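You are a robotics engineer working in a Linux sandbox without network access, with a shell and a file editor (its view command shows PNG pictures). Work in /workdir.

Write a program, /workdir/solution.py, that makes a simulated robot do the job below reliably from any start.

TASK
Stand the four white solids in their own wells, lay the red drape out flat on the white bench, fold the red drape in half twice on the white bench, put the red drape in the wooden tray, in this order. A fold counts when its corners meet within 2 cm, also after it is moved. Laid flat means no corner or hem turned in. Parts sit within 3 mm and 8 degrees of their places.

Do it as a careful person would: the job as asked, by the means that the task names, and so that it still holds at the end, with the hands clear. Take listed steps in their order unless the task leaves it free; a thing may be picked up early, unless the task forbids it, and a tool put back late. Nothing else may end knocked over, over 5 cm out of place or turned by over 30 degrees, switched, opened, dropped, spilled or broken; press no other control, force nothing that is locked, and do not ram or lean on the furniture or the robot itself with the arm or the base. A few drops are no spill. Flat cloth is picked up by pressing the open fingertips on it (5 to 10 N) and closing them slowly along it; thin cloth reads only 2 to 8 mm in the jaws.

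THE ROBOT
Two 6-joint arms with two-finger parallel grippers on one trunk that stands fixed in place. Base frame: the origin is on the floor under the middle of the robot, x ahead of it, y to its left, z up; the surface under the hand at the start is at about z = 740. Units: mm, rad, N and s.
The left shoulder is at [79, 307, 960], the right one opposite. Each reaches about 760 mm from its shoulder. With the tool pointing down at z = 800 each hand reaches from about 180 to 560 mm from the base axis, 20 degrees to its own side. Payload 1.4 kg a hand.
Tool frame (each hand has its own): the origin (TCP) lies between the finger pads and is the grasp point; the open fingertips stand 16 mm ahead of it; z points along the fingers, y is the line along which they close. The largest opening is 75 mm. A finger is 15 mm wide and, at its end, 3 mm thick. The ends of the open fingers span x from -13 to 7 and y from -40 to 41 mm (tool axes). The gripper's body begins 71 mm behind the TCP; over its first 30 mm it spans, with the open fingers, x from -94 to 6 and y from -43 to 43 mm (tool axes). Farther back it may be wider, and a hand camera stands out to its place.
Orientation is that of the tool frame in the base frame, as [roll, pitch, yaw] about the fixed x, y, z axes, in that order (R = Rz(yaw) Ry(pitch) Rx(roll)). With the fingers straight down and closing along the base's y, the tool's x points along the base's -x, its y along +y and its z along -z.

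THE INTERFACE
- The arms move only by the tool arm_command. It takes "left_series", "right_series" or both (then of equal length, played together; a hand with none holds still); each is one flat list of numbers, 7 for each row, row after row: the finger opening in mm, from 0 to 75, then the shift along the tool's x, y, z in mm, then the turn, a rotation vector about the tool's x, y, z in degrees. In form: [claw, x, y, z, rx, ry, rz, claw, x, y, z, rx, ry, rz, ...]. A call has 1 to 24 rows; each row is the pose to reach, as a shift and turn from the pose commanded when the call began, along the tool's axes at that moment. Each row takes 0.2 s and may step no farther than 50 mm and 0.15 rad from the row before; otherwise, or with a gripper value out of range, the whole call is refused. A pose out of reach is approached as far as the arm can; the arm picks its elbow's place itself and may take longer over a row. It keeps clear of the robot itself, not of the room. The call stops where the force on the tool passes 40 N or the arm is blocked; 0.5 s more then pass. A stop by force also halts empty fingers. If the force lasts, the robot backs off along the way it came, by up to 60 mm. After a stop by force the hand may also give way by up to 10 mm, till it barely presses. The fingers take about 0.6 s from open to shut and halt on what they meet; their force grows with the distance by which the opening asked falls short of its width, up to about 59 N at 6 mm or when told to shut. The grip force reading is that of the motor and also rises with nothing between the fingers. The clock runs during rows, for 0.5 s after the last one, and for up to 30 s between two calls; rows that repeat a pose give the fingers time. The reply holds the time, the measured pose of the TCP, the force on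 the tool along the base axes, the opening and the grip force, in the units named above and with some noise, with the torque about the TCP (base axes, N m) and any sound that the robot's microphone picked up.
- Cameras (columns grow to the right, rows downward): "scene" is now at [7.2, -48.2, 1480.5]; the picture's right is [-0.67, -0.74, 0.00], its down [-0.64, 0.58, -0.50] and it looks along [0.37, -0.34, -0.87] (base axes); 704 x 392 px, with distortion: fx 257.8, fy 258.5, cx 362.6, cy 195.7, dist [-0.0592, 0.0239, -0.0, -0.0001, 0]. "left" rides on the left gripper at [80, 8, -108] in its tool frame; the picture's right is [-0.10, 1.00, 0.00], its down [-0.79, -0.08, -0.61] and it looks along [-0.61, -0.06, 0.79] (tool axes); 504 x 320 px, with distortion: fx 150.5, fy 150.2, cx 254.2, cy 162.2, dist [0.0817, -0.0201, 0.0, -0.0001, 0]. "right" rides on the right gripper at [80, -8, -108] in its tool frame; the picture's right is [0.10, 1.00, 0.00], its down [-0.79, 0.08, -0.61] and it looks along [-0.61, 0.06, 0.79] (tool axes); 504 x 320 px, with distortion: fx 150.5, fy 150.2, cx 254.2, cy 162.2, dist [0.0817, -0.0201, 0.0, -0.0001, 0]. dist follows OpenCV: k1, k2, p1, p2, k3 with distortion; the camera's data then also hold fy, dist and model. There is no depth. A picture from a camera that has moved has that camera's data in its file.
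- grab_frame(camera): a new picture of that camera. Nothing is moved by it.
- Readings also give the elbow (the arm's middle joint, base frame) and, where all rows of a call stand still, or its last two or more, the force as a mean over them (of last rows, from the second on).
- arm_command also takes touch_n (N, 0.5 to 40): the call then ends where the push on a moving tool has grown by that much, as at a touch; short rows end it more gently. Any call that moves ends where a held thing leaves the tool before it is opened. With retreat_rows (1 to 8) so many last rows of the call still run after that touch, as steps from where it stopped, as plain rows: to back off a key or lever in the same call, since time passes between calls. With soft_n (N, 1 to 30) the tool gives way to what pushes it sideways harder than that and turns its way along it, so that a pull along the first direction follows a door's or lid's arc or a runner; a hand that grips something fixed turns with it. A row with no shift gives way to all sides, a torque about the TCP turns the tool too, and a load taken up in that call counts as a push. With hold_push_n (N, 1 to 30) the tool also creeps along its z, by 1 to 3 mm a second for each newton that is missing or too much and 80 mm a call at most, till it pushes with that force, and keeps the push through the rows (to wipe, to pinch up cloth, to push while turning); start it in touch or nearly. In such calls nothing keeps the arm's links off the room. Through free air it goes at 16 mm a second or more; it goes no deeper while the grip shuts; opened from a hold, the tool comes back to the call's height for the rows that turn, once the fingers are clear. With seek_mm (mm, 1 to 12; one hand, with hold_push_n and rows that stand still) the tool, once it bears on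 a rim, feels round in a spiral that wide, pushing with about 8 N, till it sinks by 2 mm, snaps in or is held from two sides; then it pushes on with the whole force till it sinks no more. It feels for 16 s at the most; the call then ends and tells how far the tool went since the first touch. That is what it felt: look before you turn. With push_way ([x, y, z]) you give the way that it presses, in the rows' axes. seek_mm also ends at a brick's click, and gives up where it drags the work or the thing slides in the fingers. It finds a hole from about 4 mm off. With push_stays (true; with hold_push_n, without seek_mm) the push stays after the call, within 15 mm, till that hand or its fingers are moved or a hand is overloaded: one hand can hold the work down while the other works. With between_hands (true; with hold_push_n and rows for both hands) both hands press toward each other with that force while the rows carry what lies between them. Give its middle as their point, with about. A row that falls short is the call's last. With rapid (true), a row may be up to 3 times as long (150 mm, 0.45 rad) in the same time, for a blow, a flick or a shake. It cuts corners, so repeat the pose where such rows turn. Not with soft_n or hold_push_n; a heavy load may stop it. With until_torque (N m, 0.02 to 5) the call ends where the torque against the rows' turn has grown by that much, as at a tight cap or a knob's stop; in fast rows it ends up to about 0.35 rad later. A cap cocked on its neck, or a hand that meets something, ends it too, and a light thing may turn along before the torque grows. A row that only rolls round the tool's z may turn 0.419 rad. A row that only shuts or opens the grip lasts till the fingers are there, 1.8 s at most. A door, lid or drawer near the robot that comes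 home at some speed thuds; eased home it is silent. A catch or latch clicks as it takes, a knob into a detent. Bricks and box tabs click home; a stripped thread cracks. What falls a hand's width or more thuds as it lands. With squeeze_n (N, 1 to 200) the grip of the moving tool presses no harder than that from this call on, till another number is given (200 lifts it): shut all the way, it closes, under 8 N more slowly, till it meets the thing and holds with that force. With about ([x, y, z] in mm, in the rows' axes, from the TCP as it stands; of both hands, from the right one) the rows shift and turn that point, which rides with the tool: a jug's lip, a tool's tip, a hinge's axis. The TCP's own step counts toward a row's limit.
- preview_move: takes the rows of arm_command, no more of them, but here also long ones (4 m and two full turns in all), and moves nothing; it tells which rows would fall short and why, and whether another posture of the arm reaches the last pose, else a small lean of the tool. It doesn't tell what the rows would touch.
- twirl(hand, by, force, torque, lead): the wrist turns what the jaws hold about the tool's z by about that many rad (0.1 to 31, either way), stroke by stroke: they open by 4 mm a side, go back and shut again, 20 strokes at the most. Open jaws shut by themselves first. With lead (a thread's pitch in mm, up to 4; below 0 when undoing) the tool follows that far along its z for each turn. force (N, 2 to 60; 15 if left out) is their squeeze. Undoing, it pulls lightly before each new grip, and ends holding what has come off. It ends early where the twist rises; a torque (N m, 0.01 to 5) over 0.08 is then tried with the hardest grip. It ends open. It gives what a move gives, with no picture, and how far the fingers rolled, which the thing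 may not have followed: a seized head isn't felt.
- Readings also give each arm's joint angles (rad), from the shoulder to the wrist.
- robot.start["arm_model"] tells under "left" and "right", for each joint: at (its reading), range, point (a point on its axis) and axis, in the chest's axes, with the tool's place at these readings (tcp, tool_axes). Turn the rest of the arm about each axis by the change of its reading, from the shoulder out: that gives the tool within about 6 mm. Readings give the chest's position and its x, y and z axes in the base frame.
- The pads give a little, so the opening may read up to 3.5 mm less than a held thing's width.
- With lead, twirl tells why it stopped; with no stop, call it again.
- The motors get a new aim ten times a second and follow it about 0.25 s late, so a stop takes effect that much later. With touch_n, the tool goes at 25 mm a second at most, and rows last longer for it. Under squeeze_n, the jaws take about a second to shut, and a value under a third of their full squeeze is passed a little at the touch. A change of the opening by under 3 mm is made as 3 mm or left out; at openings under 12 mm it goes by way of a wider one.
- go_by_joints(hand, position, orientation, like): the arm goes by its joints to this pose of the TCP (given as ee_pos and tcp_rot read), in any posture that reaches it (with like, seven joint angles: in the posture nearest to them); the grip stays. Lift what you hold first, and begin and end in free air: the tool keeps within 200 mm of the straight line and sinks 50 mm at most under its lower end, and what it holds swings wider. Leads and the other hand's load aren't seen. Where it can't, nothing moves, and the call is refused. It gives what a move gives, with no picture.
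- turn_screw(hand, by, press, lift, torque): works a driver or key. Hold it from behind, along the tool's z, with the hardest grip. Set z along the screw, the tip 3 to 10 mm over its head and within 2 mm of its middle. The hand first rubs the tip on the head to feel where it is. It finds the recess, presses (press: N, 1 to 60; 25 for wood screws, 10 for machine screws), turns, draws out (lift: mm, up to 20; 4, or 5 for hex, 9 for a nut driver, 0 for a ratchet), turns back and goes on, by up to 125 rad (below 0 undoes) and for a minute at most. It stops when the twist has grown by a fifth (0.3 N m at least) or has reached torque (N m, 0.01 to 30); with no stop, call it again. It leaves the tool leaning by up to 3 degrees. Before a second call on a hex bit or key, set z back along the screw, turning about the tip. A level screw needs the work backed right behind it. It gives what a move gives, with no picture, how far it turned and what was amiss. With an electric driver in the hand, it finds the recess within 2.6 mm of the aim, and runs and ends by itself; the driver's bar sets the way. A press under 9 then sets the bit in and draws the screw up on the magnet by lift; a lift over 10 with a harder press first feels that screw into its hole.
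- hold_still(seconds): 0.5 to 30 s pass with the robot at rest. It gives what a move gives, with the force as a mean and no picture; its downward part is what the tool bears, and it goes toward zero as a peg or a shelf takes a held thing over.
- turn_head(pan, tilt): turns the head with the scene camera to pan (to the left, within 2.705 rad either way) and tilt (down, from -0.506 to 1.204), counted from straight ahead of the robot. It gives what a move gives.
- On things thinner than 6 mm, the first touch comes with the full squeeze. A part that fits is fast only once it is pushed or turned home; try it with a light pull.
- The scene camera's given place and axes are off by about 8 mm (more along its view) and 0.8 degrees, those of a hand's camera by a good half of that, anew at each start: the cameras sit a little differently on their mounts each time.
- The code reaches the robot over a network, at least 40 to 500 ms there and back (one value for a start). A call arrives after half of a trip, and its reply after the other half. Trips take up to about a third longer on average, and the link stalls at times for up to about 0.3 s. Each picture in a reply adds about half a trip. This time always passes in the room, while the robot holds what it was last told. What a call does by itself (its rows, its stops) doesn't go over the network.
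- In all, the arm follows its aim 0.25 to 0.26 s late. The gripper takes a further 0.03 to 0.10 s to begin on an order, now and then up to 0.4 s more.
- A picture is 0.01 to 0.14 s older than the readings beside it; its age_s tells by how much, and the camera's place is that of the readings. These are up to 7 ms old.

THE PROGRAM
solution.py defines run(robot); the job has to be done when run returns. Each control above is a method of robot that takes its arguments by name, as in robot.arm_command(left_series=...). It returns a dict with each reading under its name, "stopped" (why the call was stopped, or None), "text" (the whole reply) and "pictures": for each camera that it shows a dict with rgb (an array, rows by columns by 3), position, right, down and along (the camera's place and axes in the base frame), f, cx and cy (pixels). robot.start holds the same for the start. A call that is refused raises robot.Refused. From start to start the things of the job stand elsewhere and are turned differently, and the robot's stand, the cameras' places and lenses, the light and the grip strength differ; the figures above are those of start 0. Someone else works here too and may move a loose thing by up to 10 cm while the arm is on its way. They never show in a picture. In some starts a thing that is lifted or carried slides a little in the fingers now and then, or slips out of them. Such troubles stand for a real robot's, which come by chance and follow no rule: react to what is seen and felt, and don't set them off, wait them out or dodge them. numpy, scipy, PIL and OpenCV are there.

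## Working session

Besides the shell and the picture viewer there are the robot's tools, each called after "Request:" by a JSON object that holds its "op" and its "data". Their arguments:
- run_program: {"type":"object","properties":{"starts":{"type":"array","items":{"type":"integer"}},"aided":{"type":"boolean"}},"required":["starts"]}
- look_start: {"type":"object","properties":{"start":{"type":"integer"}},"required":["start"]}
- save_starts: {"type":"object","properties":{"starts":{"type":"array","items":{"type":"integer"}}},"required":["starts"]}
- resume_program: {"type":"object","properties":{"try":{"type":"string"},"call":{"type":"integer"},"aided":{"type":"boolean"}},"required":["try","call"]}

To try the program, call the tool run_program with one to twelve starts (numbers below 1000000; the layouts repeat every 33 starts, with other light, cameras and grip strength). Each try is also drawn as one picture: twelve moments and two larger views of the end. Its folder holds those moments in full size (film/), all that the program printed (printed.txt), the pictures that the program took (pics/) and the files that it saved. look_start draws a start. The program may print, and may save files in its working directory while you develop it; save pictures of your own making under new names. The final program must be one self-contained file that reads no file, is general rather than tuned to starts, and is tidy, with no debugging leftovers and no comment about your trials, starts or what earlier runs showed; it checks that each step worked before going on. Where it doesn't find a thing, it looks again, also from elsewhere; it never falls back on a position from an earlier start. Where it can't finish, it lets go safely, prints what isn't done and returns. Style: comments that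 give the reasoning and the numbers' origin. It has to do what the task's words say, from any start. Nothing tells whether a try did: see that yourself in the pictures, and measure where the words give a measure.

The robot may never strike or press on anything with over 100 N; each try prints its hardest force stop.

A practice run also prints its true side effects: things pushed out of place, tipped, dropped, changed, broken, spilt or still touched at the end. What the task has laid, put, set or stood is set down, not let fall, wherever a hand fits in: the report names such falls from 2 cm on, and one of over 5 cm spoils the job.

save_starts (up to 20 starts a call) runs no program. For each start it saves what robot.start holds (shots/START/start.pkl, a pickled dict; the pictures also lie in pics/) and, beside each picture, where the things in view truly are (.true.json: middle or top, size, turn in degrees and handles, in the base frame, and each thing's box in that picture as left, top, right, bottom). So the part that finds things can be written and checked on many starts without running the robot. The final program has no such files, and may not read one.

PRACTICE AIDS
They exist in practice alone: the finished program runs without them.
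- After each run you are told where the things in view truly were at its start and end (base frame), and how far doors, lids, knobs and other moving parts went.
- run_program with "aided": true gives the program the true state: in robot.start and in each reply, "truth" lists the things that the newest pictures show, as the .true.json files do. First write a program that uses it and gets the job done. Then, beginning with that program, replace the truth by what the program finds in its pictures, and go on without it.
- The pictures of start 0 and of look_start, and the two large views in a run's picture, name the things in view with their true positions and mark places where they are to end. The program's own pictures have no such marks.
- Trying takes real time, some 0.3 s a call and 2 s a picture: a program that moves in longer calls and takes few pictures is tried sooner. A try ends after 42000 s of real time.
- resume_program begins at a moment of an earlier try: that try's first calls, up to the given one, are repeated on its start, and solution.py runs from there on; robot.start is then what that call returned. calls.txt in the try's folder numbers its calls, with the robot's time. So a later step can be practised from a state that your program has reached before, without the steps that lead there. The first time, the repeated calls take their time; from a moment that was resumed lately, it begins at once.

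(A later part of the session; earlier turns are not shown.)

```bash
cd /workdir && cat src/60_solids.py
```

```text
# --------------------------------------------------------- seating the solids

SOLIDS = [CUBE, HEXAGON, CYLINDER, BALL]  # the round ones last: they leave the fingers most choice
PAD = np.array([-2.0, 0.0, 5.0])  # the point between the pads that is put on a solid's axis
WELL_DEPTH = 16.0
BALL_SINKS = 24.0 - np.sqrt(24.0 ** 2 - 17.0 ** 2)  # it rests on its well's rim
DIP = np.radians(12)  # a tilt that lets a corner of the foot some 5 mm into the well


def grip_pose(solid, lean):
    """The tool's pose with the pads on a ball's middle or on the upper half of a prism."""
    R = solid.R @ tool_turn(0, lean)
    rise = 0.0 if solid.name == BALL.name else 0.22 * solid.height
    return solid.place(rise * UP) - R @ PAD, R


def seated_pose(shape, holder):
    sinks = BALL_SINKS if shape.name == BALL.name else WELL_DEPTH
    return shape.at(holder.place(WELLS[shape.name][0] + (shape.height / 2 - sinks) * UP), holder.R)


def holds(arm, solid):
    return arm.claw == 0 and -5 < arm.width - solid.across < 1.5


class Seating:
    """The first step: each solid into its well."""

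    def __init__(self, cell):
        self.cell = cell

    def run(self):
        cell = self.cell
        self.locate(SOLIDS, [cell.board.p], 190)
        # Beyond 670 mm a well takes a lean so flat that the hand's camera meets the bench.
        beyond = norm((cell.holder.p - cell.nearest_arm(cell.holder.p).shoulder)[:2]) + 54 - 670
        if beyond > 0:
            self.fetch_holder(np.clip(beyond + 15, 25, 70))
        for _ in range(20):
            if len(cell.seated) == len(SOLIDS):
                self.check()
                if len(cell.seated) == len(SOLIDS):
                    return
            self.next_move()
        raise Failed("the solids would not all go into their wells")

    def others(self, *solids):
        """What may hide a part of these solids."""
        names = [solid.name for solid in solids]
        return [other for other in (self.cell.holder, *self.cell.solids.values()) if other.name not in names]

    def locate(self, shapes, places, radius):
        """Look for solids round one place after the other, then again from new sides."""
        cell, best = self.cell, [(-1.0, None)]
        for place in places * 2:
            views = cell.inspect(cell.nearest_arm(place), at_height(place, BENCH_Z + 35), 260, 5)
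            floors = [0.0, HOLDER.height] if len(shapes) == 1 and cell.holder.gap(place) < radius else [0.0]
            if views:
                found = find_solids(shapes, views, place, radius, floors, self.others(*shapes))
                print("locate", place, [("%.2f" % s, miss(b)) for s, b in found])  # dev
                best = max(best, found, key=lambda pairs: sum(map(first, pairs)))
            if min(map(first, best)) > 0.45:
                break
        if min(map(first, best)) < 0.25:
            raise Failed("a solid is nowhere to be seen")
        cell.solids.update({solid.name: solid for _, solid in best})

    def search(self, solid, last_seen):
        """Find a solid again: where the bench looks changed from the head, or where it last was."""
        cell = self.cell
        cell.seated.discard(solid.name)
        view = cell.glance()
        ratio = np.log((view.grey + 0.05) / (cell.first_glance.grey + 0.05))
        change = from_above(view, (abs(ratio - np.median(ratio)) > 0.08) & view.white, BENCH_Z + 15)
        change = cv2.GaussianBlur(change, (0, 0), 20 / MAP_STEP)
        change[cell.bench.gap(MAP + BENCH_Z * UP) > 30] = 0
        for known in [other.p for other in self.others(solid, HOLDER)] + cell.vacated:
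            change[norm((MAP - known)[..., :2]) < 55] = 0
        places = [MAP[np.unravel_index(change.argmax(), change.shape)]] if change.max() > 0.15 else []
        print("search", solid.name, places, "%.2f" % change.max())  # dev
        self.locate([solid], [at_height(p, BENCH_Z + 20) for p in places + [last_seen]], 120)

    def easiest(self, arm, solid, lean, spare):
        """Which of a solid's twins is the easiest to hold with that lean and spare opening."""
        cell, balls = self.cell, hand_balls(solid.across + spare)
        obstacles = cell.obstacles(but=solid)
        # Judged 3 mm higher: it does no harm if the fingertips touch down beside the solid.
        return max(((cell.ease(arm, *grip_pose(twin.raised(3), lean), balls, obstacles), twin)
                    for twin in solid.twins()), key=first)

    def plan(self, solid, goal):
        """The ease, arm, lean and twins of the easiest way to bring solid to goal in one grip."""
        plans = [(-np.inf,)]
        for arm in self.cell.arms:
            for lean in [0.0] if solid.name == BALL.name else LEANS:
                put, end = self.easiest(arm, goal, lean, 12)
                if put > max(plans, key=first)[0]:
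                    take, start = self.easiest(arm, solid, lean, 22)
                    plans.append((min(take, put), arm, lean, start, end))
        return max(plans, key=first)

    def relay(self, solid, goal):
        """A plan that stands the solid on a free spot from where one grip gets it to goal."""
        cell, plans = self.cell, [(-np.inf,)]
        spots = (MAP[::14, ::14] + (BENCH_Z + 5) * UP).reshape(-1, 3)
        room = np.min([thing.gap(spots) for thing in cell.obstacles()] + [cell.edge_gap(spots)], 0)
        spots = spots[(room > 60) & (spots[:, 0] > 240)]
        shoulders = [cell.nearest_arm(p).shoulder for p in (solid.p, goal.p)]
        strain = np.max([abs(norm(spots - shoulder) - 450) for shoulder in shoulders], 0)
        for spot in spots[np.argsort(strain)[:12]]:
            facing = heading(spot - shoulders[1]) + cell.chance.uniform(-0.4, 0.4)
            stand = solid.at(at_height(spot, BENCH_Z + solid.height / 2), rz(facing))
            ease, *way = self.plan(solid, stand)
            plans.append((min(ease, self.plan(stand, goal)[0]), *way))
            if plans[-1][0] > 2 * EASY:
                break
        return max(plans, key=first)

    def next_move(self):
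        cell = self.cell
        waiting = [solid for solid in cell.solids.values() if solid.name not in cell.seated]
        for solid in waiting:
            goal = seated_pose(solid, cell.holder)
            for find, finish in ((self.plan, self.insert), (self.relay, self.set_down)):
                ease, *plan = find(solid, goal)
                print(solid.name, find.__name__, "%.2f" % ease, plan and (plan[0].hand, round(np.degrees(plan[1]))), "call", SPY[0].calls)  # dev
                if ease > EASY:
                    return self.transfer(*plan, finish)
        self.fetch_holder(40)

    def fetch_holder(self, distance):
        """Pull the holder toward the nearer arm, by the way that leaves it the most room."""
        cell = self.cell
        toward = heading(cell.nearest_arm(cell.holder.p).shoulder - cell.holder.p)
        goals = [cell.holder.at(cell.holder.p + distance / np.cos(aside) * level(toward + aside))
                 for aside in (0, -0.3, 0.3, -0.6, 0.6)]
        loose = [thing for thing in cell.obstacles(but=HOLDER) if thing.name not in cell.seated]
        cell.shift(cell.holder, max(goals, key=lambda goal: min(15, room_round(goal, loose))))

    def transfer(self, arm, lean, start, end, finish):
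        """Move one solid; after a mishap, put it back or find out where it has got to."""
        cell, held = self.cell, None
        cell.park([other for other in cell.arms if other is not arm])
        try:
            start, held = self.take(arm, start, lean)
            try:
                cell.move(arm, *grip_pose(start.raised(LIFT), lean), step=15, rest=0)
                finish(arm, held, end)
                cell.vacated.append(start.p)
            except Failed as trouble:
                if not holds(arm, held):
                    raise
                print(f"Putting the {start.name} back: {trouble}.")
                self.set_down(arm, held, start)
                cell.glance()
        except Failed as trouble:
            print(f"Looking for the {start.name} again: {trouble}.")
            last_seen = arm.pose[0] if held else start.p
            cell.let_go([arm], OPEN)
            self.search(start, last_seen)

    def take(self, arm, solid, lean):
        """Look at a solid again on the way down and grip it; gives its pose, and that in the hand."""
        cell, others, views = self.cell, self.others(solid), []
        cell.travel(arm, *grip_pose(solid.raised(LIFT), lean), claw=solid.across + 22, rest=3)
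        for height in (35, 10):
            views.append(cell.look(arm))
            solid = fit_solid(solid, views, others, (5, 5, 1.5, 0, 0, 0.04))
            print("   look", solid.name, "%.2f" % solid_score(solid, views[-1:], others)[0], miss(solid))  # dev
            if solid_score(solid, views, others)[0] < 0.25:
                raise Failed("it is not where it was seen")
            cell.move(arm, *grip_pose(solid.raised(height), lean), step=12, rest=3)
        cell.settle([arm])
        cell.move(arm, *grip_pose(solid, lean), step=4, rest=1)
        cell.stay([arm], 4, claw=0.0)
        if not holds(arm, solid):
            raise Failed(f"the fingers read {arm.width:.0f} mm on it")
        held = solid.within(*arm.pose)
        # The pads have centred it and squared it up.
        return solid, held.at(held.p * [1, 0, 1], tool_turn(0, lean).T)

    def in_hand(self, arm, held):
        """A view from the hand, and the held solid's pose in the hand as that shows it.

        A solid slides downward, if at all. One view hardly tells a turn between
        the pads from a shift, so a turn is believed only if it fits clearly better.
        """
        if not holds(arm, held):
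            raise Failed("it has slipped out")
        view = self.cell.look(arm)
        expected = held.carried_by(*view.tool)
        slides = -np.arange(0, 25.0)[:, None] * UP
        scores = solid_score(expected, [view], shifts=slides, blur=1.2) + 0.004 * slides[:, 2]
        slid = fit_solid(expected.at(expected.p + slides[scores.argmax()]), [view], (), (0.7, 0.7, 2, 0, 0, 0))
        fits = [(solid_score(slid, [view])[0] + 0.15, slid)]
        for angle in np.radians([-30, -15, 0, 15, 30]):
            turned = held.at(held.p - PAD).carried_by(PAD, ry(angle)).carried_by(*view.tool)
            turned = fit_solid(turned, [view], (), (2, 0.3, 2, 0, 0.1, 0), (7, 5, 4, 3, 2, 2), view.tool[1])
            fits.append((solid_score(turned, [view])[0], turned))
        fit = max(fits, key=first)[1]
        print("   held", np.array([f[0] for f in fits]) * 10, fit.p - expected.p, miss(fit)); show(view, [fit, expected], "held")  # dev
        return view, fit.within(*view.tool)

    def set_down(self, arm, held, goal):
        cell = self.cell
        cell.travel(arm, *held.carrier(goal.raised(LIFT)), CLEAR_Z + 10, rest=3)
        _, held = self.in_hand(arm, held)
        cell.move(arm, *held.carrier(goal.raised(12)), step=15)
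        cell.move(arm, *held.carrier(goal), step=3, push=-2 * UP)
        cell.solids[held.name] = goal.at(at_height(held.carried_by(*arm.pose).p, goal.p[2]))
        cell.let_go([arm], held.across + 14)

    def insert(self, arm, held, goal):
        """Bring the held solid over its well, look at both, put it in and check that it has sunk."""
        cell, seat, height = self.cell, goal.within(self.cell.holder.p, self.cell.holder.R), LIFT
        for _ in range(10):
            if cell.ease(arm, *held.carrier(goal.raised(15)), hand_balls(held.across), self.others(held)) < 0:
                raise Failed("its well is out of reach now")
            pose = held.carrier(goal.raised(height))
            cell.play({arm: arm.swing(*pose, CLEAR_Z + 10) if height == LIFT else arm.line(*pose, 15)}, rest=3)
            view, held = self.in_hand(arm, held)
            if not cell.refind(cell.holder, view, [held.carried_by(*view.tool)]) and height == LIFT:
                raise Failed("the holder is not where it was")
            old, goal = goal, seat.carried_by(cell.holder.p, cell.holder.R)
            if norm(goal.p - old.p) > 15:
                height = LIFT
            elif height == LIFT:
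                height = WELL_DEPTH + 25
            else:
                self.lower_into_well(arm, held, goal)
                off = held.carried_by(*arm.pose).p - goal.p
                print("   down", off, arm.force)  # dev
                if off[2] < 7 and norm(off[:2]) < 9:
                    cell.solids[held.name] = goal
                    cell.seated.add(held.name)
                    return cell.let_go([arm], held.across + 14)
                height = LIFT
        raise Failed("it does not go into its well")

    def lower_into_well(self, arm, held, goal):
        """Dip a corner of the foot into the well, slide it to the well's corner and stand it up.

        The well's walls then guide the soft wrist, which can't be aimed to the 1 mm they leave.
        """
        cell = self.cell
        obstacles, balls = cell.obstacles(but=held), hand_balls(held.across)

        def tipped(way, beyond, height, tilt):
            """The tool's pose with the foot's corner at way so far beyond and above the well's."""
            R = turn_matrix(tilt * np.cross(UP, unit(goal.R @ way))) @ goal.R
            foot = way - held.height / 2 * UP
            corner = goal.place(foot + beyond * unit(way)) + (WELL_DEPTH + height) * UP
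            return held.carrier(goal.at(corner - R @ foot, R))

        if held.name == BALL.name:
            cell.move(arm, *held.carrier(goal.raised(12)), step=6)
            cell.settle([arm])
        else:
            way = max(held.corners[:held.sides] * [1, 1, 0],
                      key=lambda way: cell.ease(arm, *tipped(way, 0, -5, DIP), balls, obstacles)
                      + cell.chance.uniform(0, 0.1))
            cell.move(arm, *tipped(way, -9, 9, DIP), step=12)
            cell.settle([arm])
            for *stage, side_push in ((-8, -5, DIP, 0), (5, -9, DIP, 1), (3, -WELL_DEPTH, 0, 1)):
                cell.play({arm: arm.line(*tipped(way, *stage), step=8, rows=5)}, rest=0,
                          push=side_push * unit(goal.R @ way) - 1.5 * UP)
        cell.play({arm: arm.line(*held.carrier(goal), rows=4)}, push=-2 * UP)

    def check(self):
        """Look at the filled holder; a solid that doesn't sit in its well is taken up again."""
        cell = self.cell
        views = cell.inspect(cell.nearest_arm(cell.holder.p), cell.holder.p + 30 * UP, 230, 4)
        holder = fit_solid(cell.holder, views, self.others(HOLDER), (5, 5, 2, 0, 0, 0.05), edges=wood_edges)
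        for solid in self.others(HOLDER):
            seat, others = seated_pose(solid, holder), self.others(solid)
            tilt = 0.0 if solid.name == BALL.name else 0.1
            fit = fit_solid(seat, views, others, (3, 3, 3, tilt, tilt, 0))
            print("check", solid.name, "%.2f" % solid_score(fit, views, others)[0], fit.p - seat.p, miss(fit))  # dev
            if (solid_score(fit, views, others)[0] < 0.25 or norm(fit.p - seat.p) > 6
                    or fit.R[2, 2] < np.cos(np.radians(6))):
                print(f"The {solid.name} does not sit in its well.")
                cell.seated.discard(solid.name)
                cell.solids[solid.name] = fit
```

```bash
cd /workdir && for s in 4 8 32; do echo "=== $s"; grep -v "refind" runs/063_start$s/log.txt | cut -c1-200 | head -70; done
```

```text
=== 4
locate [588. 141. 744.] [('0.64', 'vs truth [3.6 0.8 0.8] tilt 0/0'), ('0.55', 'vs truth [2.  0.9 1.6] tilt 0/0'), ('0.57', 'vs truth [3.6 1.5 0.9] tilt 0/0'), ('0.58', 'vs truth [ 2.5 -1.5  1.2] tilt
shift holder [-40.  -11.5] 0 0.62 right [ 38. -67.   0.] 16.0 30 call 55
   width 22.8
cube plan 0.53 ('right', 40) call 71
   look cube 0.77 vs truth [5.9 3.1 0.4] tilt 0/0
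   look cube 0.67 vs truth [ 7.5  4.4 -0.2] tilt 0/0
  ! stopped in row 7 (right hand): the held thing left the tool; the commanded pose is now the measured one [0]
Looking for the cube again: it has slipped out.
search cube [array([ 216., -774.,    0.], dtype=float32)] 1.00
locate [ 216. -774.  760.] [('0.23', 'vs truth [-173.7 -939.6   -3.6] tilt 20/0')]
locate [646.4 -86.3 760. ] [('0.14', 'vs truth [ 175.  -165.2   19.9] tilt 11/0')]
locate [ 216. -774.  760.] [('0.22', 'vs truth [ -300.2 -1020.8    -1.2] tilt 17/0')]
locate [646.4 -86.3 760. ] [('0.17', 'vs truth [ 183.2 -336.6   16.7] tilt 0/0')]
DONE 0 calls 131
Traceback (most recent call last):
  File "solution.py", line 1531, in transfer
    finish(arm, held, end)
    ~~~~~~^^^^^^^^^^^^^^^^
  File "solution.py", line 1604, in insert
    view, held = self.in_hand(arm, held)
                 ~~~~~~~~~~~~^^^^^^^^^^^
  File "solution.py", line 1572, in in_hand
    raise Failed("it has slipped out")
<run_path>.Failed: it has slipped out

During handling of the above exception, another exception occurred:

Traceback (most recent call last):
  File "solution.py", line 2530, in run
    try: main(Spy(robot))
         ~~~~^^^^^^^^^^^^
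  File "solution.py", line 2570, in main
    try: job.run()
         ~~~~~~~^^
  File "solution.py", line 2489, in run
    Seating(self.cell).run()
    ~~~~~~~~~~~~~~~~~~~~~~^^
  File "solution.py", line 1427, in run
    self.next_move()
    ~~~~~~~~~~~~~~^^
  File "solution.py", line 1511, in next_move
    return self.transfer(*plan, finish)
           ~~~~~~~~~~~~~^^^^^^^^^^^^^^^
  File "solution.py", line 1543, in transfer
    self.search(start, last_seen)
    ~~~~~~~~~~~^^^^^^^^^^^^^^^^^^
  File "solution.py", line 1464, in search
    self.locate([solid], [at_height(p, BENCH_Z + 20) for p in places + [last_seen]], 120)
    ~~~~~~~~~~~^^^^^^^^^^^^^^^^^^^^^^^^^^^^^^^^^^^^^^^^^^^^^^^^^^^^^^^^^^^^^^^^^^^^^^^^^^
  File "solution.py", line 1448, in locate
    raise Failed("a solid is nowhere to be seen")
<run_path>.Failed: a solid is nowhere to be seen

real 200
=== 8
locate [273. 606. 744.] [('0.73', 'vs truth [-5.   5.  -0.3] tilt 0/0'), ('0.25', 'vs truth [-204.6   35.1  -14.5] tilt 90/0'), ('0.59', 'vs truth [-6.2  4.7 -0.6] tilt 0/0'), ('0.35', 'vs truth [ 71.
locate [273. 606. 744.] [('0.67', 'vs truth [-5.8  5.1  0.5] tilt 0/0'), ('0.45', 'vs truth [-6.3  4.  -0.6] tilt 0/0'), ('0.51', 'vs truth [-6.2  4.8 -2. ] tilt 0/0'), ('0.26', 'vs truth [-6.1  5.4 -
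cube plan 0.74 ('left', 10) call 65
   look cube 0.84 vs truth [-6.3  4.9 -1.2] tilt 0/0
   look cube 0.74 vs truth [-6.3  5.4 -2.7] tilt 0/0
   held [8.9 2.8 6.4 7.9 7.2 6.6] [ 0.   0.3 -0.6] vs truth [-3.2  7.3 -1.9] tilt 1/1
   held [8.9 2.8 7.1 8.  7.7 3.6] [ 0.   0.1 -0.5] vs truth [-3.6  5.7 -2.1] tilt 1/1
   down [ 0.4 -0.   0.3] [-2.1 -0.7  5.3]
six-sided prism plan -0.10 ('left', 45) call 88
six-sided prism relay -0.10 ('left', 45) call 88
cylinder plan 1.00 ('left', 5) call 88
   look cylinder 0.70 vs truth [-4.9  3.8 -1.3] tilt 0/0
   look cylinder 0.66 vs truth [-4.1  3.6 -3.5] tilt 0/0
   held [ 5.9 -0.4  4.   4.7 -3.5 -5.9] [ 0.2  0.1 -1.2] vs truth [-3.5  4.5 -4. ] tilt 1/1
   held [ 7.2 -0.5  0.7  5.8 -0.4 -5.1] [ 0.2  0.1 -0.2] vs truth [-3.   4.8 -3.9] tilt 1/1
   down [-0.7 -0.5 -3.4] [-6.9 -2.3  0. ]
six-sided prism plan -0.10 ('left', 45) call 111
six-sided prism relay -0.10 ('left', 45) call 111
ball plan 0.81 ('left', 0) call 111
   look ball 0.29 vs truth [ 72.2 -11.8 -10.2] tilt 0/0
   look ball 0.29 vs truth [ 73.3 -10.9 -10.5] tilt 0/0
   held [2.5 2.3 2.1 2.  1.2 0.9] [-0.   0.   0.2] vs truth [ 303.2 -148.6   90.5] tilt 23/0
Putting the ball back: the holder is not where it was.
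   held [3.6 1.2 1.  1.1 1.6 1.7] [  0.1   0.  -10.3] vs truth [ 72.6 -10.9  72.5] tilt 0/0
six-sided prism plan -0.10 ('left', 45) call 133
six-sided prism relay -0.10 ('left', 45) call 133
ball plan 0.81 ('left', 0) call 133
   look ball 0.31 vs truth [ 68.7 -10.3 -10.4] tilt 0/0
   look ball 0.27 vs truth [ 68.8 -11.  -10.3] tilt 0/0
   held [3.8 2.8 2.8 2.7 2.  1.7] [  0.4  -0.2 -24.1] vs truth [ 304.8 -149.1   68.8] tilt 23/0
Putting the ball back: the holder is not where it was.
   held [3.8 1.5 1.4 1.2 1.3 1.3] [-0.1 -0.1 -8.9] vs truth [ 67.5 -10.4  72.1] tilt 0/0
six-sided prism plan -0.10 ('left', 45) call 153
six-sided prism relay -0.10 ('left', 45) call 153
ball plan 0.81 ('left', 0) call 153
   look ball 0.27 vs truth [ 63.9 -11.  -10.3] tilt 0/0
   look ball 0.27 vs truth [ 63.6 -11.4 -10.5] tilt 0/0
   held [3.1 2.8 2.7 2.5 2.3 2.2] [  0.1  -0.5 -13.6] vs truth [ 303.3 -149.2   77.7] tilt 23/0
Putting the ball back: the holder is not where it was.
   held [3.4 1.2 1.2 1.3 1.6 1.6] [  0.1   0.3 -13.5] vs truth [ 62.5 -11.9  66.9] tilt 0/0
six-sided prism plan -0.10 ('left', 45) call 173
six-sided prism relay -0.10 ('left', 45) call 173
ball plan 0.81 ('left', 0) call 173
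   look ball 0.28 vs truth [ 59.1 -12.5 -10.3] tilt 0/0
   look ball 0.16 vs truth [ 59.1 -13.4  -9.8] tilt 0/0
Looking for the ball again: it is not where it was seen.
search ball [array([333., 456.,   0.], dtype=float32)] 0.72
locate [333. 456. 760.] [('0.13', 'vs truth [   0.1 -160.4   -8.1] tilt 0/0')]
locate [298.2 633.7 760. ] [('0.48', 'vs truth [-6.4  4.8  0.7] tilt 0/0')]
six-sided prism plan -0.10 ('left', 45) call 202
six-sided prism relay -0.10 ('left', 45) call 202
ball plan 0.81 ('left', 0) call 202
   look ball 0.85 vs truth [-6.5  5.4 -0.4] tilt 0/0
   look ball 0.79 vs truth [-5.9  5.5 -1.8] tilt 0/0
   held [8.5 6.  6.  6.  6.  6. ] [ 0.1  0.2 -9.6] vs truth [ -5.    6.1 -10.4] tilt 24/23
Putting the ball back: the holder is not where it was.
   held [9.2 7.6 7.6 7.6 7.6 7.6] [-0.  -0.1 -1.4] vs truth [-5.9  4.3 -3.3] tilt 0/2
six-sided prism plan -0.10 ('left', 45) call 222
six-sided prism relay -0.10 ('left', 45) call 222
ball plan 0.81 ('left', 0) call 222
   look ball 0.84 vs truth [-8.1  5.7 -2.6] tilt 0/12
   look ball 0.81 vs truth [-7.4  5.6 -3. ] tilt 0/12
   held [8.9 6.3 6.3 6.3 6.3 6.3] [ 0.2  0.5 -7. ] vs truth [-4.8  6.4 -9.7] tilt 24/35
Putting the ball back: the holder is not where it was.
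   held [8.5 7.  7.  7.  7.  7. ] [-0.  -0.1 -0. ] vs truth [-6.6  5.1 -3.8] tilt 0/12
six-sided prism plan -0.10 ('left', 45) call 244
six-sided prism relay -0.10 ('left', 45) call 244
ball plan 0.81 ('left', 0) call 244
   look ball 0.86 vs truth [-7.9  6.5 -3.5] tilt 0/18
   look ball 0.79 vs truth [-7.7  6.6 -3.6] tilt 0/18
=== 32
locate [258. 468. 744.] [('0.66', 'vs truth [ 0.6  4.9 -0.4] tilt 0/0'), ('0.67', 'vs truth [-0.3  4.3 -0.3] tilt 0/0'), ('0.69', 'vs truth [-0.7  5.6 -1.1] tilt 90/90'), ('0.48', 'vs truth [-0.   4.8
cube plan 0.74 ('left', 10) call 56
   look cube 0.70 vs truth [ 1.1  5.1 -1.2] tilt 0/0
   look cube 0.66 vs truth [ 1.   5.7 -2.6] tilt 0/0
   held [9.1 1.9 7.6 7.4 6.  5.3] [ 0.  -0.1 -1.5] vs truth [ 2.8  1.5 -3.4] tilt 1/1
   held [9.6 2.6 7.1 8.4 7.2 2.6] [ 0.1 -0.   0.1] vs truth [ 2.7  0.9 -3. ] tilt 1/1
   down [-0.3  0.8 -2.2] [-9.5  0.5  1.4]
six-sided prism plan 0.99 ('left', 10) call 80
   look six-sided prism 0.69 vs truth [ 1.5  4.9 -1.2] tilt 0/0
   look six-sided prism 0.76 vs truth [ 2.4  4.6 -2.8] tilt 0/0
   held [ 5.5 -0.1  3.2  4.2 -2.7 -3.9] [ 0.5 -0.  -0.4] vs truth [ 2.2  4.8 -2.2] tilt 1/1
   held [ 5.9  0.2  3.3  4.6 -1.8 -1.9] [ 0.3  0.1 -0.3] vs truth [ 3.1  3.9 -2.5] tilt 1/0
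   down [-1.1 -1.2 -1.2] [-11.   -1.8   2.1]
cylinder plan 0.76 ('left', -45) call 104
   look cylinder 0.69 vs truth [ 0.1  4.  -0.6] tilt 90/90
   look cylinder 0.56 vs truth [ 1.4  3.7 -0.8] tilt 90/90
   held [7.7 0.7 1.7 6.4 2.  0.6] [ 0.1  0.7 -4.5] vs truth [-0.9  3.6 -4.9] tilt 2/178
   held [7.9 1.5 2.7 7.1 5.9 0.4] [-0.1  0.5 -0.3] vs truth [-0.6  4.3 -5.3] tilt 1/178
   down [-1.2  0.8 -4.8] [-5.1  4.   2.8]
ball plan 0.85 ('left', 0) call 128
   look ball 0.46 vs truth [-0.7  4.4  0.7] tilt 8/0
   look ball 0.88 vs truth [-0.2  4.6 -0.7] tilt 8/0
   held [7.5 5.9 6.  6.  6.  6. ] [-0.2 -0.1 -0.9] vs truth [ 0.2  4.8 -0.8] tilt 15/7
Putting the ball back: the holder is not where it was.
   held [9.3 7.8 7.8 7.8 7.7 7.7] [ 0.2  0.  -0.7] vs truth [ 0.1  3.8 -1.5] tilt 8/0
ball plan 0.85 ('left', 0) call 151
   look ball -0.32 vs truth [837.9 492.4 747.3] tilt 8/39
Looking for the ball again: it is not where it was seen.
search ball [array([363., 387.,   0.], dtype=float32)] 0.60
locate [363. 387. 760.] [('0.13', 'vs truth [1007.2  374.1  740.7] tilt 0/39')]
locate [197.4 547.4 760. ] [('0.11', 'vs truth [848.6 519.  742.8] tilt 0/39')]
locate [363. 387. 760.] [('0.16', 'vs truth [1006.   453.1  742. ] tilt 0/39')]
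locate [197.4 547.4 760. ] [('0.14', 'vs truth [809.8 544.5 743.1] tilt 0/39')]
DONE 0 calls 198
Traceback (most recent call last):
  File "solution.py", line 1528, in transfer
    start, held = self.take(arm, start, lean)
                  ~~~~~~~~~^^^^^^^^^^^^^^^^^^
  File "solution.py", line 1554, in take
    raise Failed("it is not where it was seen")
<run_path>.Failed: it is not where it was seen

During handling of the above exception, another exception occurred:

Traceback (most recent call last):
  File "solution.py", line 2530, in run
    try: main(Spy(robot))
         ~~~~^^^^^^^^^^^^
  File "solution.py", line 2570, in main
    try: job.run()
         ~~~~~~~^^
  File "solution.py", line 2489, in run
    Seating(self.cell).run()
    ~~~~~~~~~~~~~~~~~~~~~~^^
  File "solution.py", line 1427, in run
    self.next_move()
    ~~~~~~~~~~~~~~^^
  File "solution.py", line 1511, in next_move
    return self.transfer(*plan, finish)
           ~~~~~~~~~~~~~^^^^^^^^^^^^^^^
  File "solution.py", line 1543, in transfer
    self.search(start, last_seen)
    ~~~~~~~~~~~^^^^^^^^^^^^^^^^^^
  File "solution.py", line 1464, in search
    self.locate([solid], [at_height(p, BENCH_Z + 20) for p in places + [last_seen]], 120)
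    ~~~~~~~~~~~^^^^^^^^^^^^^^^^^^^^^^^^^^^^^^^^^^^^^^^^^^^^^^^^^^^^^^^^^^^^^^^^^^^^^^^^^^
  File "solution.py", line 1448, in locate
    raise Failed("a solid is nowhere to be seen")
<run_path>.Failed: a solid is nowhere to be seen
```

```bash
cd /workdir && cat src/30_view.py src/35_body.py src/45_find_solids.py
```

```text
# ------------------------------------------------------------------ pictures

BRIGHTER = np.array([1.0, 1.0, 1.0]) / 3
LESS_WARM = np.array([-1.0, 0.0, 1.0])
# The outline of a finger as its own hand's camera sees it, from the root of
# the pad over the tip to the back: tool x, y outward from the pad, tool z.
FINGER = np.array([[-43.9, 0.0, -38.0], [-7.6, 0.0, 16.2], [6.5, 0.0, 16.0],
                   [6.5, 1.8, 16.0], [8.5, 5.6, -14.7], [10.6, 17.8, -50.0]])


def sample(image, uv):
    """Bilinear values of an image at pixel places of any shape."""
    grid = uv.reshape(-1, uv.shape[-2], 2).astype(np.float32)
    values = cv2.remap(image, grid, None, cv2.INTER_LINEAR, borderMode=cv2.BORDER_REPLICATE)
    return values.reshape(uv.shape[:-1] + image.shape[2:])


def disc(radius):
    return cv2.getStructuringElement(cv2.MORPH_ELLIPSE, (2 * int(radius) + 1,) * 2)


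def fill_hull(mask, uv):
    cv2.fillConvexPoly(mask, cv2.convexHull(np.round(uv * 16).astype(np.int32)), 1, shift=4)


def given_place(picture):
    axes = np.array([picture["right"], picture["down"], picture["along"]], float).T
    return np.array(picture["position"], float), Rotation.from_matrix(axes).as_matrix()


class Camera:
    """A camera, and how far it sits off the place that is given for it."""

    def __init__(self, name, start, arm=None):
        self.name, self.arm = name, arm
        self.error = np.zeros(6)  # shift and turn in its own axes
        if arm:
            p, R = given_place(start["pictures"][name])
            self.mount = np.array([80.0, -8.0 * SIDE[name], -108.0]), arm.read[1].T @ R
            # Its pictures' places differ from the arm's readings by a constant.
            self.bias = p - arm.read[0] - arm.read[1] @ self.mount[0]

    def set_error(self, error):
        self.error = error

    def corrected(self, p, R):
        return p + R @ self.error[:3], R @ turn_matrix(self.error[3:])


class View:
    """A picture, balanced so that the bench is white, and where it was taken."""

    def __init__(self, camera, picture):
        self.camera, self.given = camera, given_place(picture)
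        self.focal = np.float32([picture["f"], picture.get("fy", picture["f"])])
        self.centre = np.float32([picture["cx"], picture["cy"]])
        self.k1, self.k2 = map(float, picture.get("dist", (0, 0))[:2])
        arm = camera.arm
        if arm:
            R = self.given[1] @ camera.mount[1].T
            p = self.given[0] - camera.bias - R @ camera.mount[0]
            self.q = inverse(arm.hand, p, R) - GEAR_PLAY * arm.drag
            self.width = arm.width
        self.locate()

        rgb = cv2.GaussianBlur(np.asarray(picture["rgb"], np.float32), (0, 0), 0.6)
        pixels = rgb[::4, ::4].reshape(-1, 3)
        pixels = pixels[pixels.max(1) < 250]  # clipped ones have lost their colour cast
        self.colour = rgb / np.median(pixels[pixels.min(1) >= np.percentile(pixels.min(1), 75)], 0)
        self.grey = self.colour.mean(2)
        r, g, b = np.log(cv2.GaussianBlur(self.colour, (0, 0), 0.7) + 0.04).transpose(2, 0, 1)
        # Log colour ratios: the holder and tray are yellower than floor, door and drape.
        self.wood = (r - b > 0.45) & (g - b > 0.22) & (r - g < 0.6)
        self.red = (r - g > 0.4) & (g - b < 0.2) & ~self.wood
        self.blue = b - r > 0.25
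        self.white = (abs(r - b) < 0.25) & (r - g < 0.2) & (self.grey > 0.2)
        self.mask_robot()
        self.bench = self.open & self.white & (self.grey > 0.38)  # shadows are lighter than that, the hands darker
        self.evidence = {}

    def locate(self):
        """Place the view by the present calibration."""
        arm = self.camera.arm
        if arm:
            p, R = self.tool = arm.tool(self.q + arm.offset)
            shift, turn = self.camera.corrected(*self.camera.mount)
            self.p, self.R = p + R @ shift, R @ turn
        else:
            self.p, self.R = self.camera.corrected(*self.given)

    def mask_robot(self):
        """Set self.open: 1 where neither the own hand nor the robot's plate is in the way."""
        hidden = np.zeros(self.grey.shape, np.uint8)
        if self.camera.arm:
            finger = np.vstack([FINGER, [[11, 21, -68], [-70, 0, -68], [-70, 21, -68]]]) + [0, self.width / 2, 0]
            body = np.array(list(itertools.product((-94, 10), (-50, 50), (-58, -100))))
            for part in (finger, finger * [1, -1, 1], body):
                fill_hull(hidden, self.project(self.tool[0] + part @ self.tool[1].T))
        else:
            corners = np.array(list(itertools.product((-1, 1), repeat=3)))
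            fill_hull(hidden, self.project(PLATE_CENTRE + corners * PLATE_HALF))
        hidden[[0, -1]] = hidden[:, [0, -1]] = 1
        self.open = 1 - cv2.dilate(hidden, disc(3))

    def stretch(self, x):
        r2 = np.minimum(x[..., :1] ** 2 + x[..., 1:] ** 2, 4.0)
        return 1 + r2 * (self.k1 + self.k2 * r2)

    def pixel(self, local):
        x = local[..., :2] / np.maximum(local[..., 2:], 1)
        return x * self.stretch(x) * self.focal + self.centre

    def project(self, points):
        return self.pixel((points - self.p) @ self.R)

    def on_plane(self, uv, z):
        x = bent = (np.asarray(uv, float) - self.centre) / self.focal
        for _ in range(12):
            x = bent / self.stretch(x)
        ray = np.concatenate([x, np.ones_like(x[..., :1])], -1) @ self.R.T
        return self.p + ray * (z - self.p[2]) / np.minimum(ray[..., 2:], -1e-3)

    def normals(self, points, along, out):
        """Pixels of edge points, and there the picture's normals on the side of out."""
        uv, ahead, beside = self.project(np.array([points, points + along, points + out]))
        normal = unit((ahead - uv)[:, ::-1] * [1, -1])
        return uv, normal * np.where(((beside - uv) * normal).sum(1) < 0, -1, 1)[:, None]

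    def seek_edges(self, uv, normal, contrast, reach):
        """Distance along each normal to the best edge within reach pixels, and its strength.

        contrast is the colour change expected along the normal; None takes any.
        """
        steps = np.arange(-reach - 1, reach + 1.01, 0.5)
        profile = sample(self.colour, uv[:, None] + steps[:, None] * normal[:, None])
        slope = profile[:, 2:] - profile[:, :-2]
        slope = norm(slope) / 3 ** 0.5 if contrast is None else slope @ contrast
        before, here, after, steps = slope[:, :-2], slope[:, 1:-1], slope[:, 2:], steps[2:-2]
        peaks = np.where((here >= before) & (here >= after), here, 0)
        best = np.arange(len(uv)), np.argmax(peaks * np.exp(-(steps / reach) ** 2), 1)
        lean = (after - before)[best] / np.maximum((2 * here - before - after)[best], 1e-6)
        return steps[best[1]] + 0.25 * np.clip(lean, -1, 1), peaks[best]
# -------------------------------------------------------------- rigid things

def polygon(sides, across):
    """Corners of a regular polygon; a hexagon has two on its x axis, a square none."""
    angles = 2 * np.pi * (np.arange(sides) + (0.5 if sides == 4 else 0.0)) / sides
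    return np.array([level(a) for a in angles]) * across / 2 / np.cos(np.pi / sides)


def rim(corners, count):
    """About count points round a level polygon, with its direction and outward normal there."""
    each = int(np.ceil(count / len(corners)))
    sides = np.roll(corners, -1, 0) - corners
    parts = 0.05 + 0.9 * (np.arange(each) + 0.5) / each
    points = (corners[:, None] + parts[:, None] * sides[:, None]).reshape(-1, 3)
    along = np.repeat(unit(sides), each, 0)
    return np.array([points, along, np.cross(along, UP)])


class Prism:
    """A prism round its own z axis, with its middle at p and turned by R."""

    def __init__(self, name, sides, across, height, top=0.0, detail=24, length=None):
        self.name, self.sides, self.across, self.height = name, sides, across, height
        self.round = sides > 6
        self.rest_z = BENCH_Z + top - height / 2
        self.p, self.R = self.rest_z * UP, np.eye(3)
        outline = polygon(sides, across) * [1, (length or across) / across, 1]
        self.corners = np.vstack([outline + s * height / 2 * UP for s in (1, -1)])
        middles, _, self.faces = rim(outline, sides)
        self.depths = norm(middles)
        # Edge points, each with its direction and the normals of the faces that meet there.
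        table = [(p + s * height / 2 * UP, along, out, s * UP)
                 for s in (1, -1) for p, along, out in zip(*rim(outline, detail))]
        rims = len(table)
        table += [(corner + t * height * UP, UP, self.faces[i], self.faces[i - 1])
                  for i, corner in enumerate(outline) for t in (-0.36, -0.12, 0.12, 0.36)]
        self.table = np.array(table).transpose(1, 0, 2)
        self.sharp = (np.arange(len(table)) < rims) | (not self.round)

    def at(self, p, R=None):
        """A copy in another pose."""
        other = copy.copy(self)
        other.p, other.R = np.asarray(p, float), self.R if R is None else R
        return other

    def place(self, points):
        return self.p + points @ self.R.T

    def within(self, p, R):
        """This pose counted in a frame; carried_by undoes it."""
        return self.at((self.p - p) @ R, R.T @ self.R)

    def carried_by(self, p, R):
        return self.at(p + R @ self.p, R @ self.R)

    def carrier(self, goal):
        """The pose of the frame that carries this to goal."""
        R = goal.R @ self.R.T
        return goal.p - R @ self.p, R

    def raised(self, height):
        return self.at(self.p + height * UP)

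    @property
    def yaw(self):
        return heading(self.R[:, 0])

    def twins(self):
        """The poses that look the same, but for those with the z axis pointing down."""
        turns = [self.R @ rx(flip) @ rz(2 * np.pi * k / self.sides)
                 for flip in (0, np.pi) for k in range(self.sides)]
        return [self.at(self.p, R) for R in turns if R[2, 2] > -0.5]

    def edges(self, eye, outline_only=False):
        """Points, directions and outward sides, in own axes, of the edges seen from eye."""
        points, along, one, other = self.table
        sight = (eye - self.p) @ self.R - points
        a, b = (sight * one).sum(1) > 0, (sight * other).sum(1) > 0
        seen = (a != b) | (a & self.sharp & (not outline_only))
        return np.array([points, along, one + other])[:, seen]

    def gap(self, points):
        """About how far points lie outside, below zero inside."""
        local = (points - self.p) @ self.R
        side = (local @ self.faces.T - self.depths).max(-1)
        end = abs(local[..., 2]) - self.height / 2
        return np.where((side > 0) & (end > 0), np.hypot(side, end), np.maximum(side, end))

    def hides(self, eye, points):
        """Whether this stands between eye and each of the points."""
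        normals = np.vstack([self.faces, UP, -UP]) @ self.R.T
        depths = np.append(self.depths, [self.height / 2] * 2) + 1
        # The line of sight is inside from the last face that it enters to the first that it leaves.
        before, after = (eye - self.p) @ normals.T - depths, (points - self.p) @ normals.T - depths
        crossing = before / np.where(before == after, 1e-9, before - after)
        enters = np.where(before >= after, crossing, 0).max(-1)
        return np.maximum(enters, 0) < np.where(before < after, crossing, 1).min(-1)


class Ball(Prism):
    def __init__(self, name, across):
        super().__init__(name, 32, across, across)
        self.corners = np.vstack([polygon(12, 0.966 * across * np.cos(a)) + across / 2 * np.sin(a) * UP
                                  for a in np.linspace(-np.pi / 2, np.pi / 2, 7)])

    def twins(self):
        return [self.at(self.p, rz(yaw) @ ry(-lean)) for yaw in np.radians(np.arange(0, 360, 15))
                for lean in np.radians(np.arange(-40, 56, 8))]

    def edges(self, eye, outline_only=False):
        sight = (eye - self.p) @ self.R
        axis, sine = unit(sight), min(self.across / 2 / norm(sight), 0.9)
        side = unit(np.cross(axis, np.eye(3)[np.argmin(abs(axis))]))
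        out = self.faces[:, :2] @ [side, np.cross(axis, side)]
        points = self.across / 2 * (sine * axis + np.sqrt(1 - sine ** 2) * out)
        return np.array([points, np.cross(axis, out), out])

    def gap(self, points):
        return norm(points - self.p) - self.across / 2

    def hides(self, eye, points):
        sight = points - eye
        nearest = np.clip(sight @ (self.p - eye) / (sight ** 2).sum(-1), 0, 1)
        return self.gap(eye + nearest[:, None] * sight) < 1


# Sizes of the things, as measured. The wells are given by their place in the
# holder's own axes and their outline; all but the ball's leave 1 mm a side.
CUBE, HEXAGON = Prism("cube", 4, 44.0, 44.0), Prism("six-sided prism", 6, 44.0, 62.0)
CYLINDER, BALL = Prism("cylinder", 24, 48.0, 70.0), Ball("ball", 48.0)
HOLDER = Prism("holder", 4, 149.0, 20.0, top=24.0, detail=64)
TRAY = Prism("tray", 4, 277.0, 24.0, top=28.0, detail=96)
TRAY_WALL = Prism("wall", 4, 5.0, 24.0, length=277.0)
BOARD = Prism("board", 4, 155.0, 8.0, top=8.0)
BENCH = Prism("bench", 4, 680.0, 0.1, detail=160, length=1180.0)  # its x points to the wall
WELLS = {name: (np.array([x, y, HOLDER.height / 2]), polygon(sides, across))
         for name, x, y, sides, across in [
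             (CUBE.name, -38, -38, 4, 46.0), (HEXAGON.name, 38, 38, 6, 46.0),
             (CYLINDER.name, -38, 38, 24, 50.0), (BALL.name, 38, -38, 24, 34.0)]}
WELL_RIMS = np.hstack([rim(centre + outline, 24) for centre, outline in WELLS.values()])

# Maps of the bench from above cover this patch of the base frame.
MAP_STEP = 3.0
MAP = np.stack(np.meshgrid(np.arange(-180, 960, MAP_STEP), np.arange(-840, 900, MAP_STEP), [0.0],
                           indexing="ij"), -1)[:, :, 0].astype(np.float32)


def from_above(view, image, z):
    """An image as a map of the plane at height z; zero where that isn't seen."""
    return sample(np.float32(image) * view.open, view.project(MAP + np.float32(z * UP)))


def find_square(shape, inside, around):
    """Where a square covers the most of one map and the band round it the most of another.

    Gives the shape standing there and the mean of the first map over it.
    """
    best = -np.inf, None, 0.0
    span = np.arange(-0.75 * shape.across - 30, 0.75 * shape.across + 31, MAP_STEP)
    span -= span[len(span) // 2]
    grid = np.stack(np.meshgrid(span, span, indexing="ij"), -1)
    for yaw in np.radians(np.arange(0, 90, 4)):
        beyond = abs(grid @ rz(yaw)[:2, :2]).max(-1) - shape.across / 2
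        square = np.float32(beyond < 0)
        cover = cv2.filter2D(inside, -1, square)
        score = cover + cv2.filter2D(around, -1, np.float32(abs(beyond - 13) < 9))
        cell = np.unravel_index(score.argmax(), score.shape)
        if score[cell] > best[0]:
            found = shape.at(at_height(MAP[cell], shape.p[2]), rz(yaw))
            best = score[cell], found, cover[cell] / square.sum()
    return best[1:]


def well_contrast(holder, views):
    """How much darker the views are just inside the wells' rims than outside."""
    points, _, out = WELL_RIMS
    total = 0.0
    for view in views:
        uv = view.project(holder.place(np.array([points + 2.5 * out, points - 2.5 * out])))
        outside, inside = np.log(sample(view.grey, uv) + 0.02)
        seen = sample(np.float32(view.open & view.wood), uv).min(0)
        total += (np.clip(outside - inside, -0.3, 0.3) * seen).sum()
    return total


def with_wells_turned_right(holder, views):
    """The holder's outline is the same every quarter turn; its wells aren't."""
    turned = [holder.at(holder.p, holder.R @ rz(k * np.pi / 2)) for k in range(4)]
    return max(turned, key=lambda h: well_contrast(h, views))
# -------------------------------------------------------- finding the solids
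# White on a white bench, the solids show only by their shading. A pose is
# therefore judged by how well its edges lie along edges in several views.

LEAN_ON_BOARD = np.radians(15)  # the tilt of a solid with one side of its foot on the board


def edge_evidence(view, blur):
    """Per pixel: an edge's doubled direction and clearness, a colour no solid has, free sight."""
    if blur not in view.evidence:
        image = cv2.GaussianBlur(np.log(view.colour + 0.3), (0, 0), blur)
        gx, gy = (cv2.Sobel(image, -1, i, 1 - i, scale=1 / 8) for i in (1, 0))
        xx, yy, xy = (gx * gx).mean(2), (gy * gy).mean(2), (gx * gy).mean(2)
        # Weak edges count as much as strong ones, unless they are grain or a strong one's flank.
        scale = 0.5 * (xx + yy + cv2.GaussianBlur(xx + yy, (0, 0), 2 * blur)) + 0.008 ** 2
        layers = (xx - yy) / scale, 2 * xy / scale, ~view.white, view.open
        view.evidence[blur] = np.float32(np.dstack(layers) * view.open[..., None])
    return view.evidence[blur]


def seen_edges(solid, view, others, outline_only=False):
    points, along, out = solid.edges(view.p, outline_only) @ solid.R.T
    points += solid.p
    free = (points - view.p) @ view.R[:, 2] > 20
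    for other in others:
        free &= ~other.hides(view.p, points)
    return points[free], *view.normals(points[free], along[free], out[free])


def solid_score(solid, views, others=(), shifts=np.zeros((1, 3)), blur=0.6):
    """How well the solid fits at each shift: about 0 by chance, 1 for clear edges all round."""
    total, count = 0.0, 8.0 * len(views)
    for view in views:
        points, _, normal = seen_edges(solid, view, others)
        if len(points):
            uv = view.pixel(np.float32((points - view.p) @ view.R) + np.float32(shifts @ view.R)[:, None])
            evidence = edge_evidence(view, blur)
            on, within = sample(evidence, uv), sample(evidence, uv - np.float32(2.5 * normal))
            nx, ny = normal.T
            total = total + on[..., 0] @ (nx * nx - ny * ny) + on[..., 1] @ (2 * nx * ny)
            total = total - 1.5 * within[..., 2].sum(1)
            count = count + on[..., 3].sum(1)
    return total / count * np.ones(len(shifts))


def any_edges(solid, view, others, reach):
    """A solid's edge points, their normals in a view, the way to the nearest edges, and weights."""
    points, uv, normal = seen_edges(solid, view, others)
    if len(points):
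        distance, strength = view.seek_edges(uv, normal, None, reach)
        yield points, normal, distance, sample(view.open, uv) * strength / (strength + 0.03)


def wood_edges(thing, view, others, reach):
    """Like any_edges, but for the holder or the tray."""
    for match in wood_matches(view, thing, reach):
        points, free = thing.place(match.points), np.ones(len(match.points), bool)
        for other in others:
            free &= ~other.hides(view.p, points)
        yield points, match.normal, -match.misses(), 1.0 * free


def fit_solid(solid, views, others=(), spread=(15, 15, 4, 0, 0, 0.3), reaches=(4, 3, 3, 2, 2, 2),
              axes=np.eye(3), edges=any_edges):
    """The solid drawn onto the nearest edges; spread says how freely it may shift and turn in axes."""
    start, freedom, x = solid, np.kron(np.eye(2), axes) * spread, np.zeros(6)
    for reach in reaches:
        hessian, gradient = np.eye(6), -x
        for view in views:
            for points, normal, distance, weight in edges(solid, view, others, reach):
                weight = weight / (1 + (3 * distance / reach) ** 2)
                pull = (view.project(points + np.eye(3)[:, None]) - view.project(points)) * normal
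                rows = np.hstack([pull.sum(2).T, np.cross(points - solid.p, pull.sum(2).T)]) @ freedom
                hessian += rows.T @ (weight[:, None] * rows)
                gradient = gradient + rows.T @ (weight * distance)
        x = x + np.linalg.solve(hessian, gradient)
        shift, turn = np.split(freedom @ x, 2)
        solid = start.at(start.p + shift, turn_matrix(turn) @ start.R)
    return solid


def refind_wood(thing, view, others):
    """The holder or the tray as a view shows it, also if it was moved; None if it isn't seen."""
    def fitted(p, yaw):
        fit = fit_solid(thing.at(at_height(p, thing.rest_z), rz(yaw)), [view], others,
                        (15, 15, 1, 0.004, 0.004, 0.2), (7, 5, 4, 3, 2, 2), edges=wood_edges)
        _, _, distance, weight = next(wood_edges(fit, view, others, 2))
        uv = seen_edges(fit, view, others, outline_only=True)[1]
        visible = sample(view.open & ~view.red, uv).sum() if len(uv) else 0
        return weight @ (abs(distance) < 1.2) / (visible + 10), fit

    share, fit = fitted(thing.p, thing.yaw)
    if share < 0.55:
        wood, bare = (from_above(view, mask, thing.rest_z) for mask in (view.wood, view.white))
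        wood[norm((MAP - thing.p)[..., :2]) > thing.across * 0.7 + 120] = 0
        found = find_square(thing, wood - bare / 4, -wood)[0]
        again = fitted(found.p, thing.yaw + wrap(found.yaw - thing.yaw, np.pi / 2))
        if again[0] > share + 0.05:
            share, fit = again
    print("   refind", thing.name, "%.2f" % share, miss(fit))  # dev
    return fit if share > 0.33 else None


def resting_turns(shape):
    """The ways that a shape can rest on something level, with the height of its middle."""
    yaws = [0.0] if shape.round else np.radians(np.arange(0, 360 / shape.sides, 15))
    turns = [(rz(yaw), shape.height / 2) for yaw in yaws]
    if shape.height > shape.across:
        turns += [(rz(yaw) @ rx(np.pi / 2), shape.across / 2) for yaw in np.radians(np.arange(0, 180, 15))]
    return turns


def rough_poses(shape, views, centre, radius, floors, others, count=8):
    """The best few resting poses on a 5 mm grid round centre, at those heights above the bench."""
    cells = np.mgrid[-40:41:5, -40:41:5, 0:1].reshape(3, -1).T
    n = np.ceil((radius - 40) / 85)
    tiles = [t for t in np.mgrid[-n:n + 1, -n:n + 1, 0:1].reshape(3, -1).T * 85 if norm(t) < radius + 30]
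    found = []
    for (R, height), tile, floor in itertools.product(resting_turns(shape), tiles, floors):
        # Half the board's thickness is near enough for both the bench and the board.
        solid = shape.at(at_height(centre + tile, BENCH_Z + floor + BOARD.height / 2 + height), R)
        scores = solid_score(solid, views, shifts=cells, blur=1.2)
        for other in others:
            scores -= other.gap(solid.p + cells) < 15
        found += [(scores[i], solid.at(solid.p + cells[i])) for i in np.argsort(-scores)[:3]]
    best = []
    for _, solid in sorted(found, key=lambda pair: -pair[0]):
        if all(norm(solid.p - b.p) > 12 or abs(solid.R[:, 2] @ b.R[:, 2]) < 0.7 for b in best):
            best.append(solid)
            if len(best) == count:
                break
    return best


def fitted_poses(solid, views, others=()):
    """Scored fits that begin at a rough pose, level or leaning any way over the board's edge."""
    fit = fit_solid(solid, views, others)
    fits = [(solid_score(fit, views, others)[0], fit)]
    if solid.R[2, 2] > 0.9 and solid.name != BALL.name:
        for way in np.radians(np.arange(0, 360, 60)):
            R = turn_matrix(LEAN_ON_BOARD * level(way)) @ solid.R
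            leaning = solid.at(solid.p + 0.35 * solid.height * (UP - R[:, 2]), R)
            fit = fit_solid(leaning, views, others, (15, 15, 3, 0.2, 0.2, 0.3))
            if abs(np.arccos(fit.R[2, 2]) - LEAN_ON_BOARD) < np.radians(7):
                fits.append((solid_score(fit, views, others)[0] - 0.02, fit))
    return fits


def find_solids(shapes, views, centre, radius, floors, others):
    """The best set of poses, one for each shape and none inside another, with their scores."""
    options = []
    for shape in shapes:
        rough = rough_poses(shape, views, centre, radius, floors, others)
        options.append([max(fitted_poses(r, views, others), key=lambda pair: pair[0]) for r in rough])

    def merit(choice):
        clashes = sum(norm(a[1].p - b[1].p) < 40 for a, b in itertools.combinations(choice, 2))
        return sum(score for score, _ in choice) - clashes

    return max(itertools.product(*options), key=merit)
```

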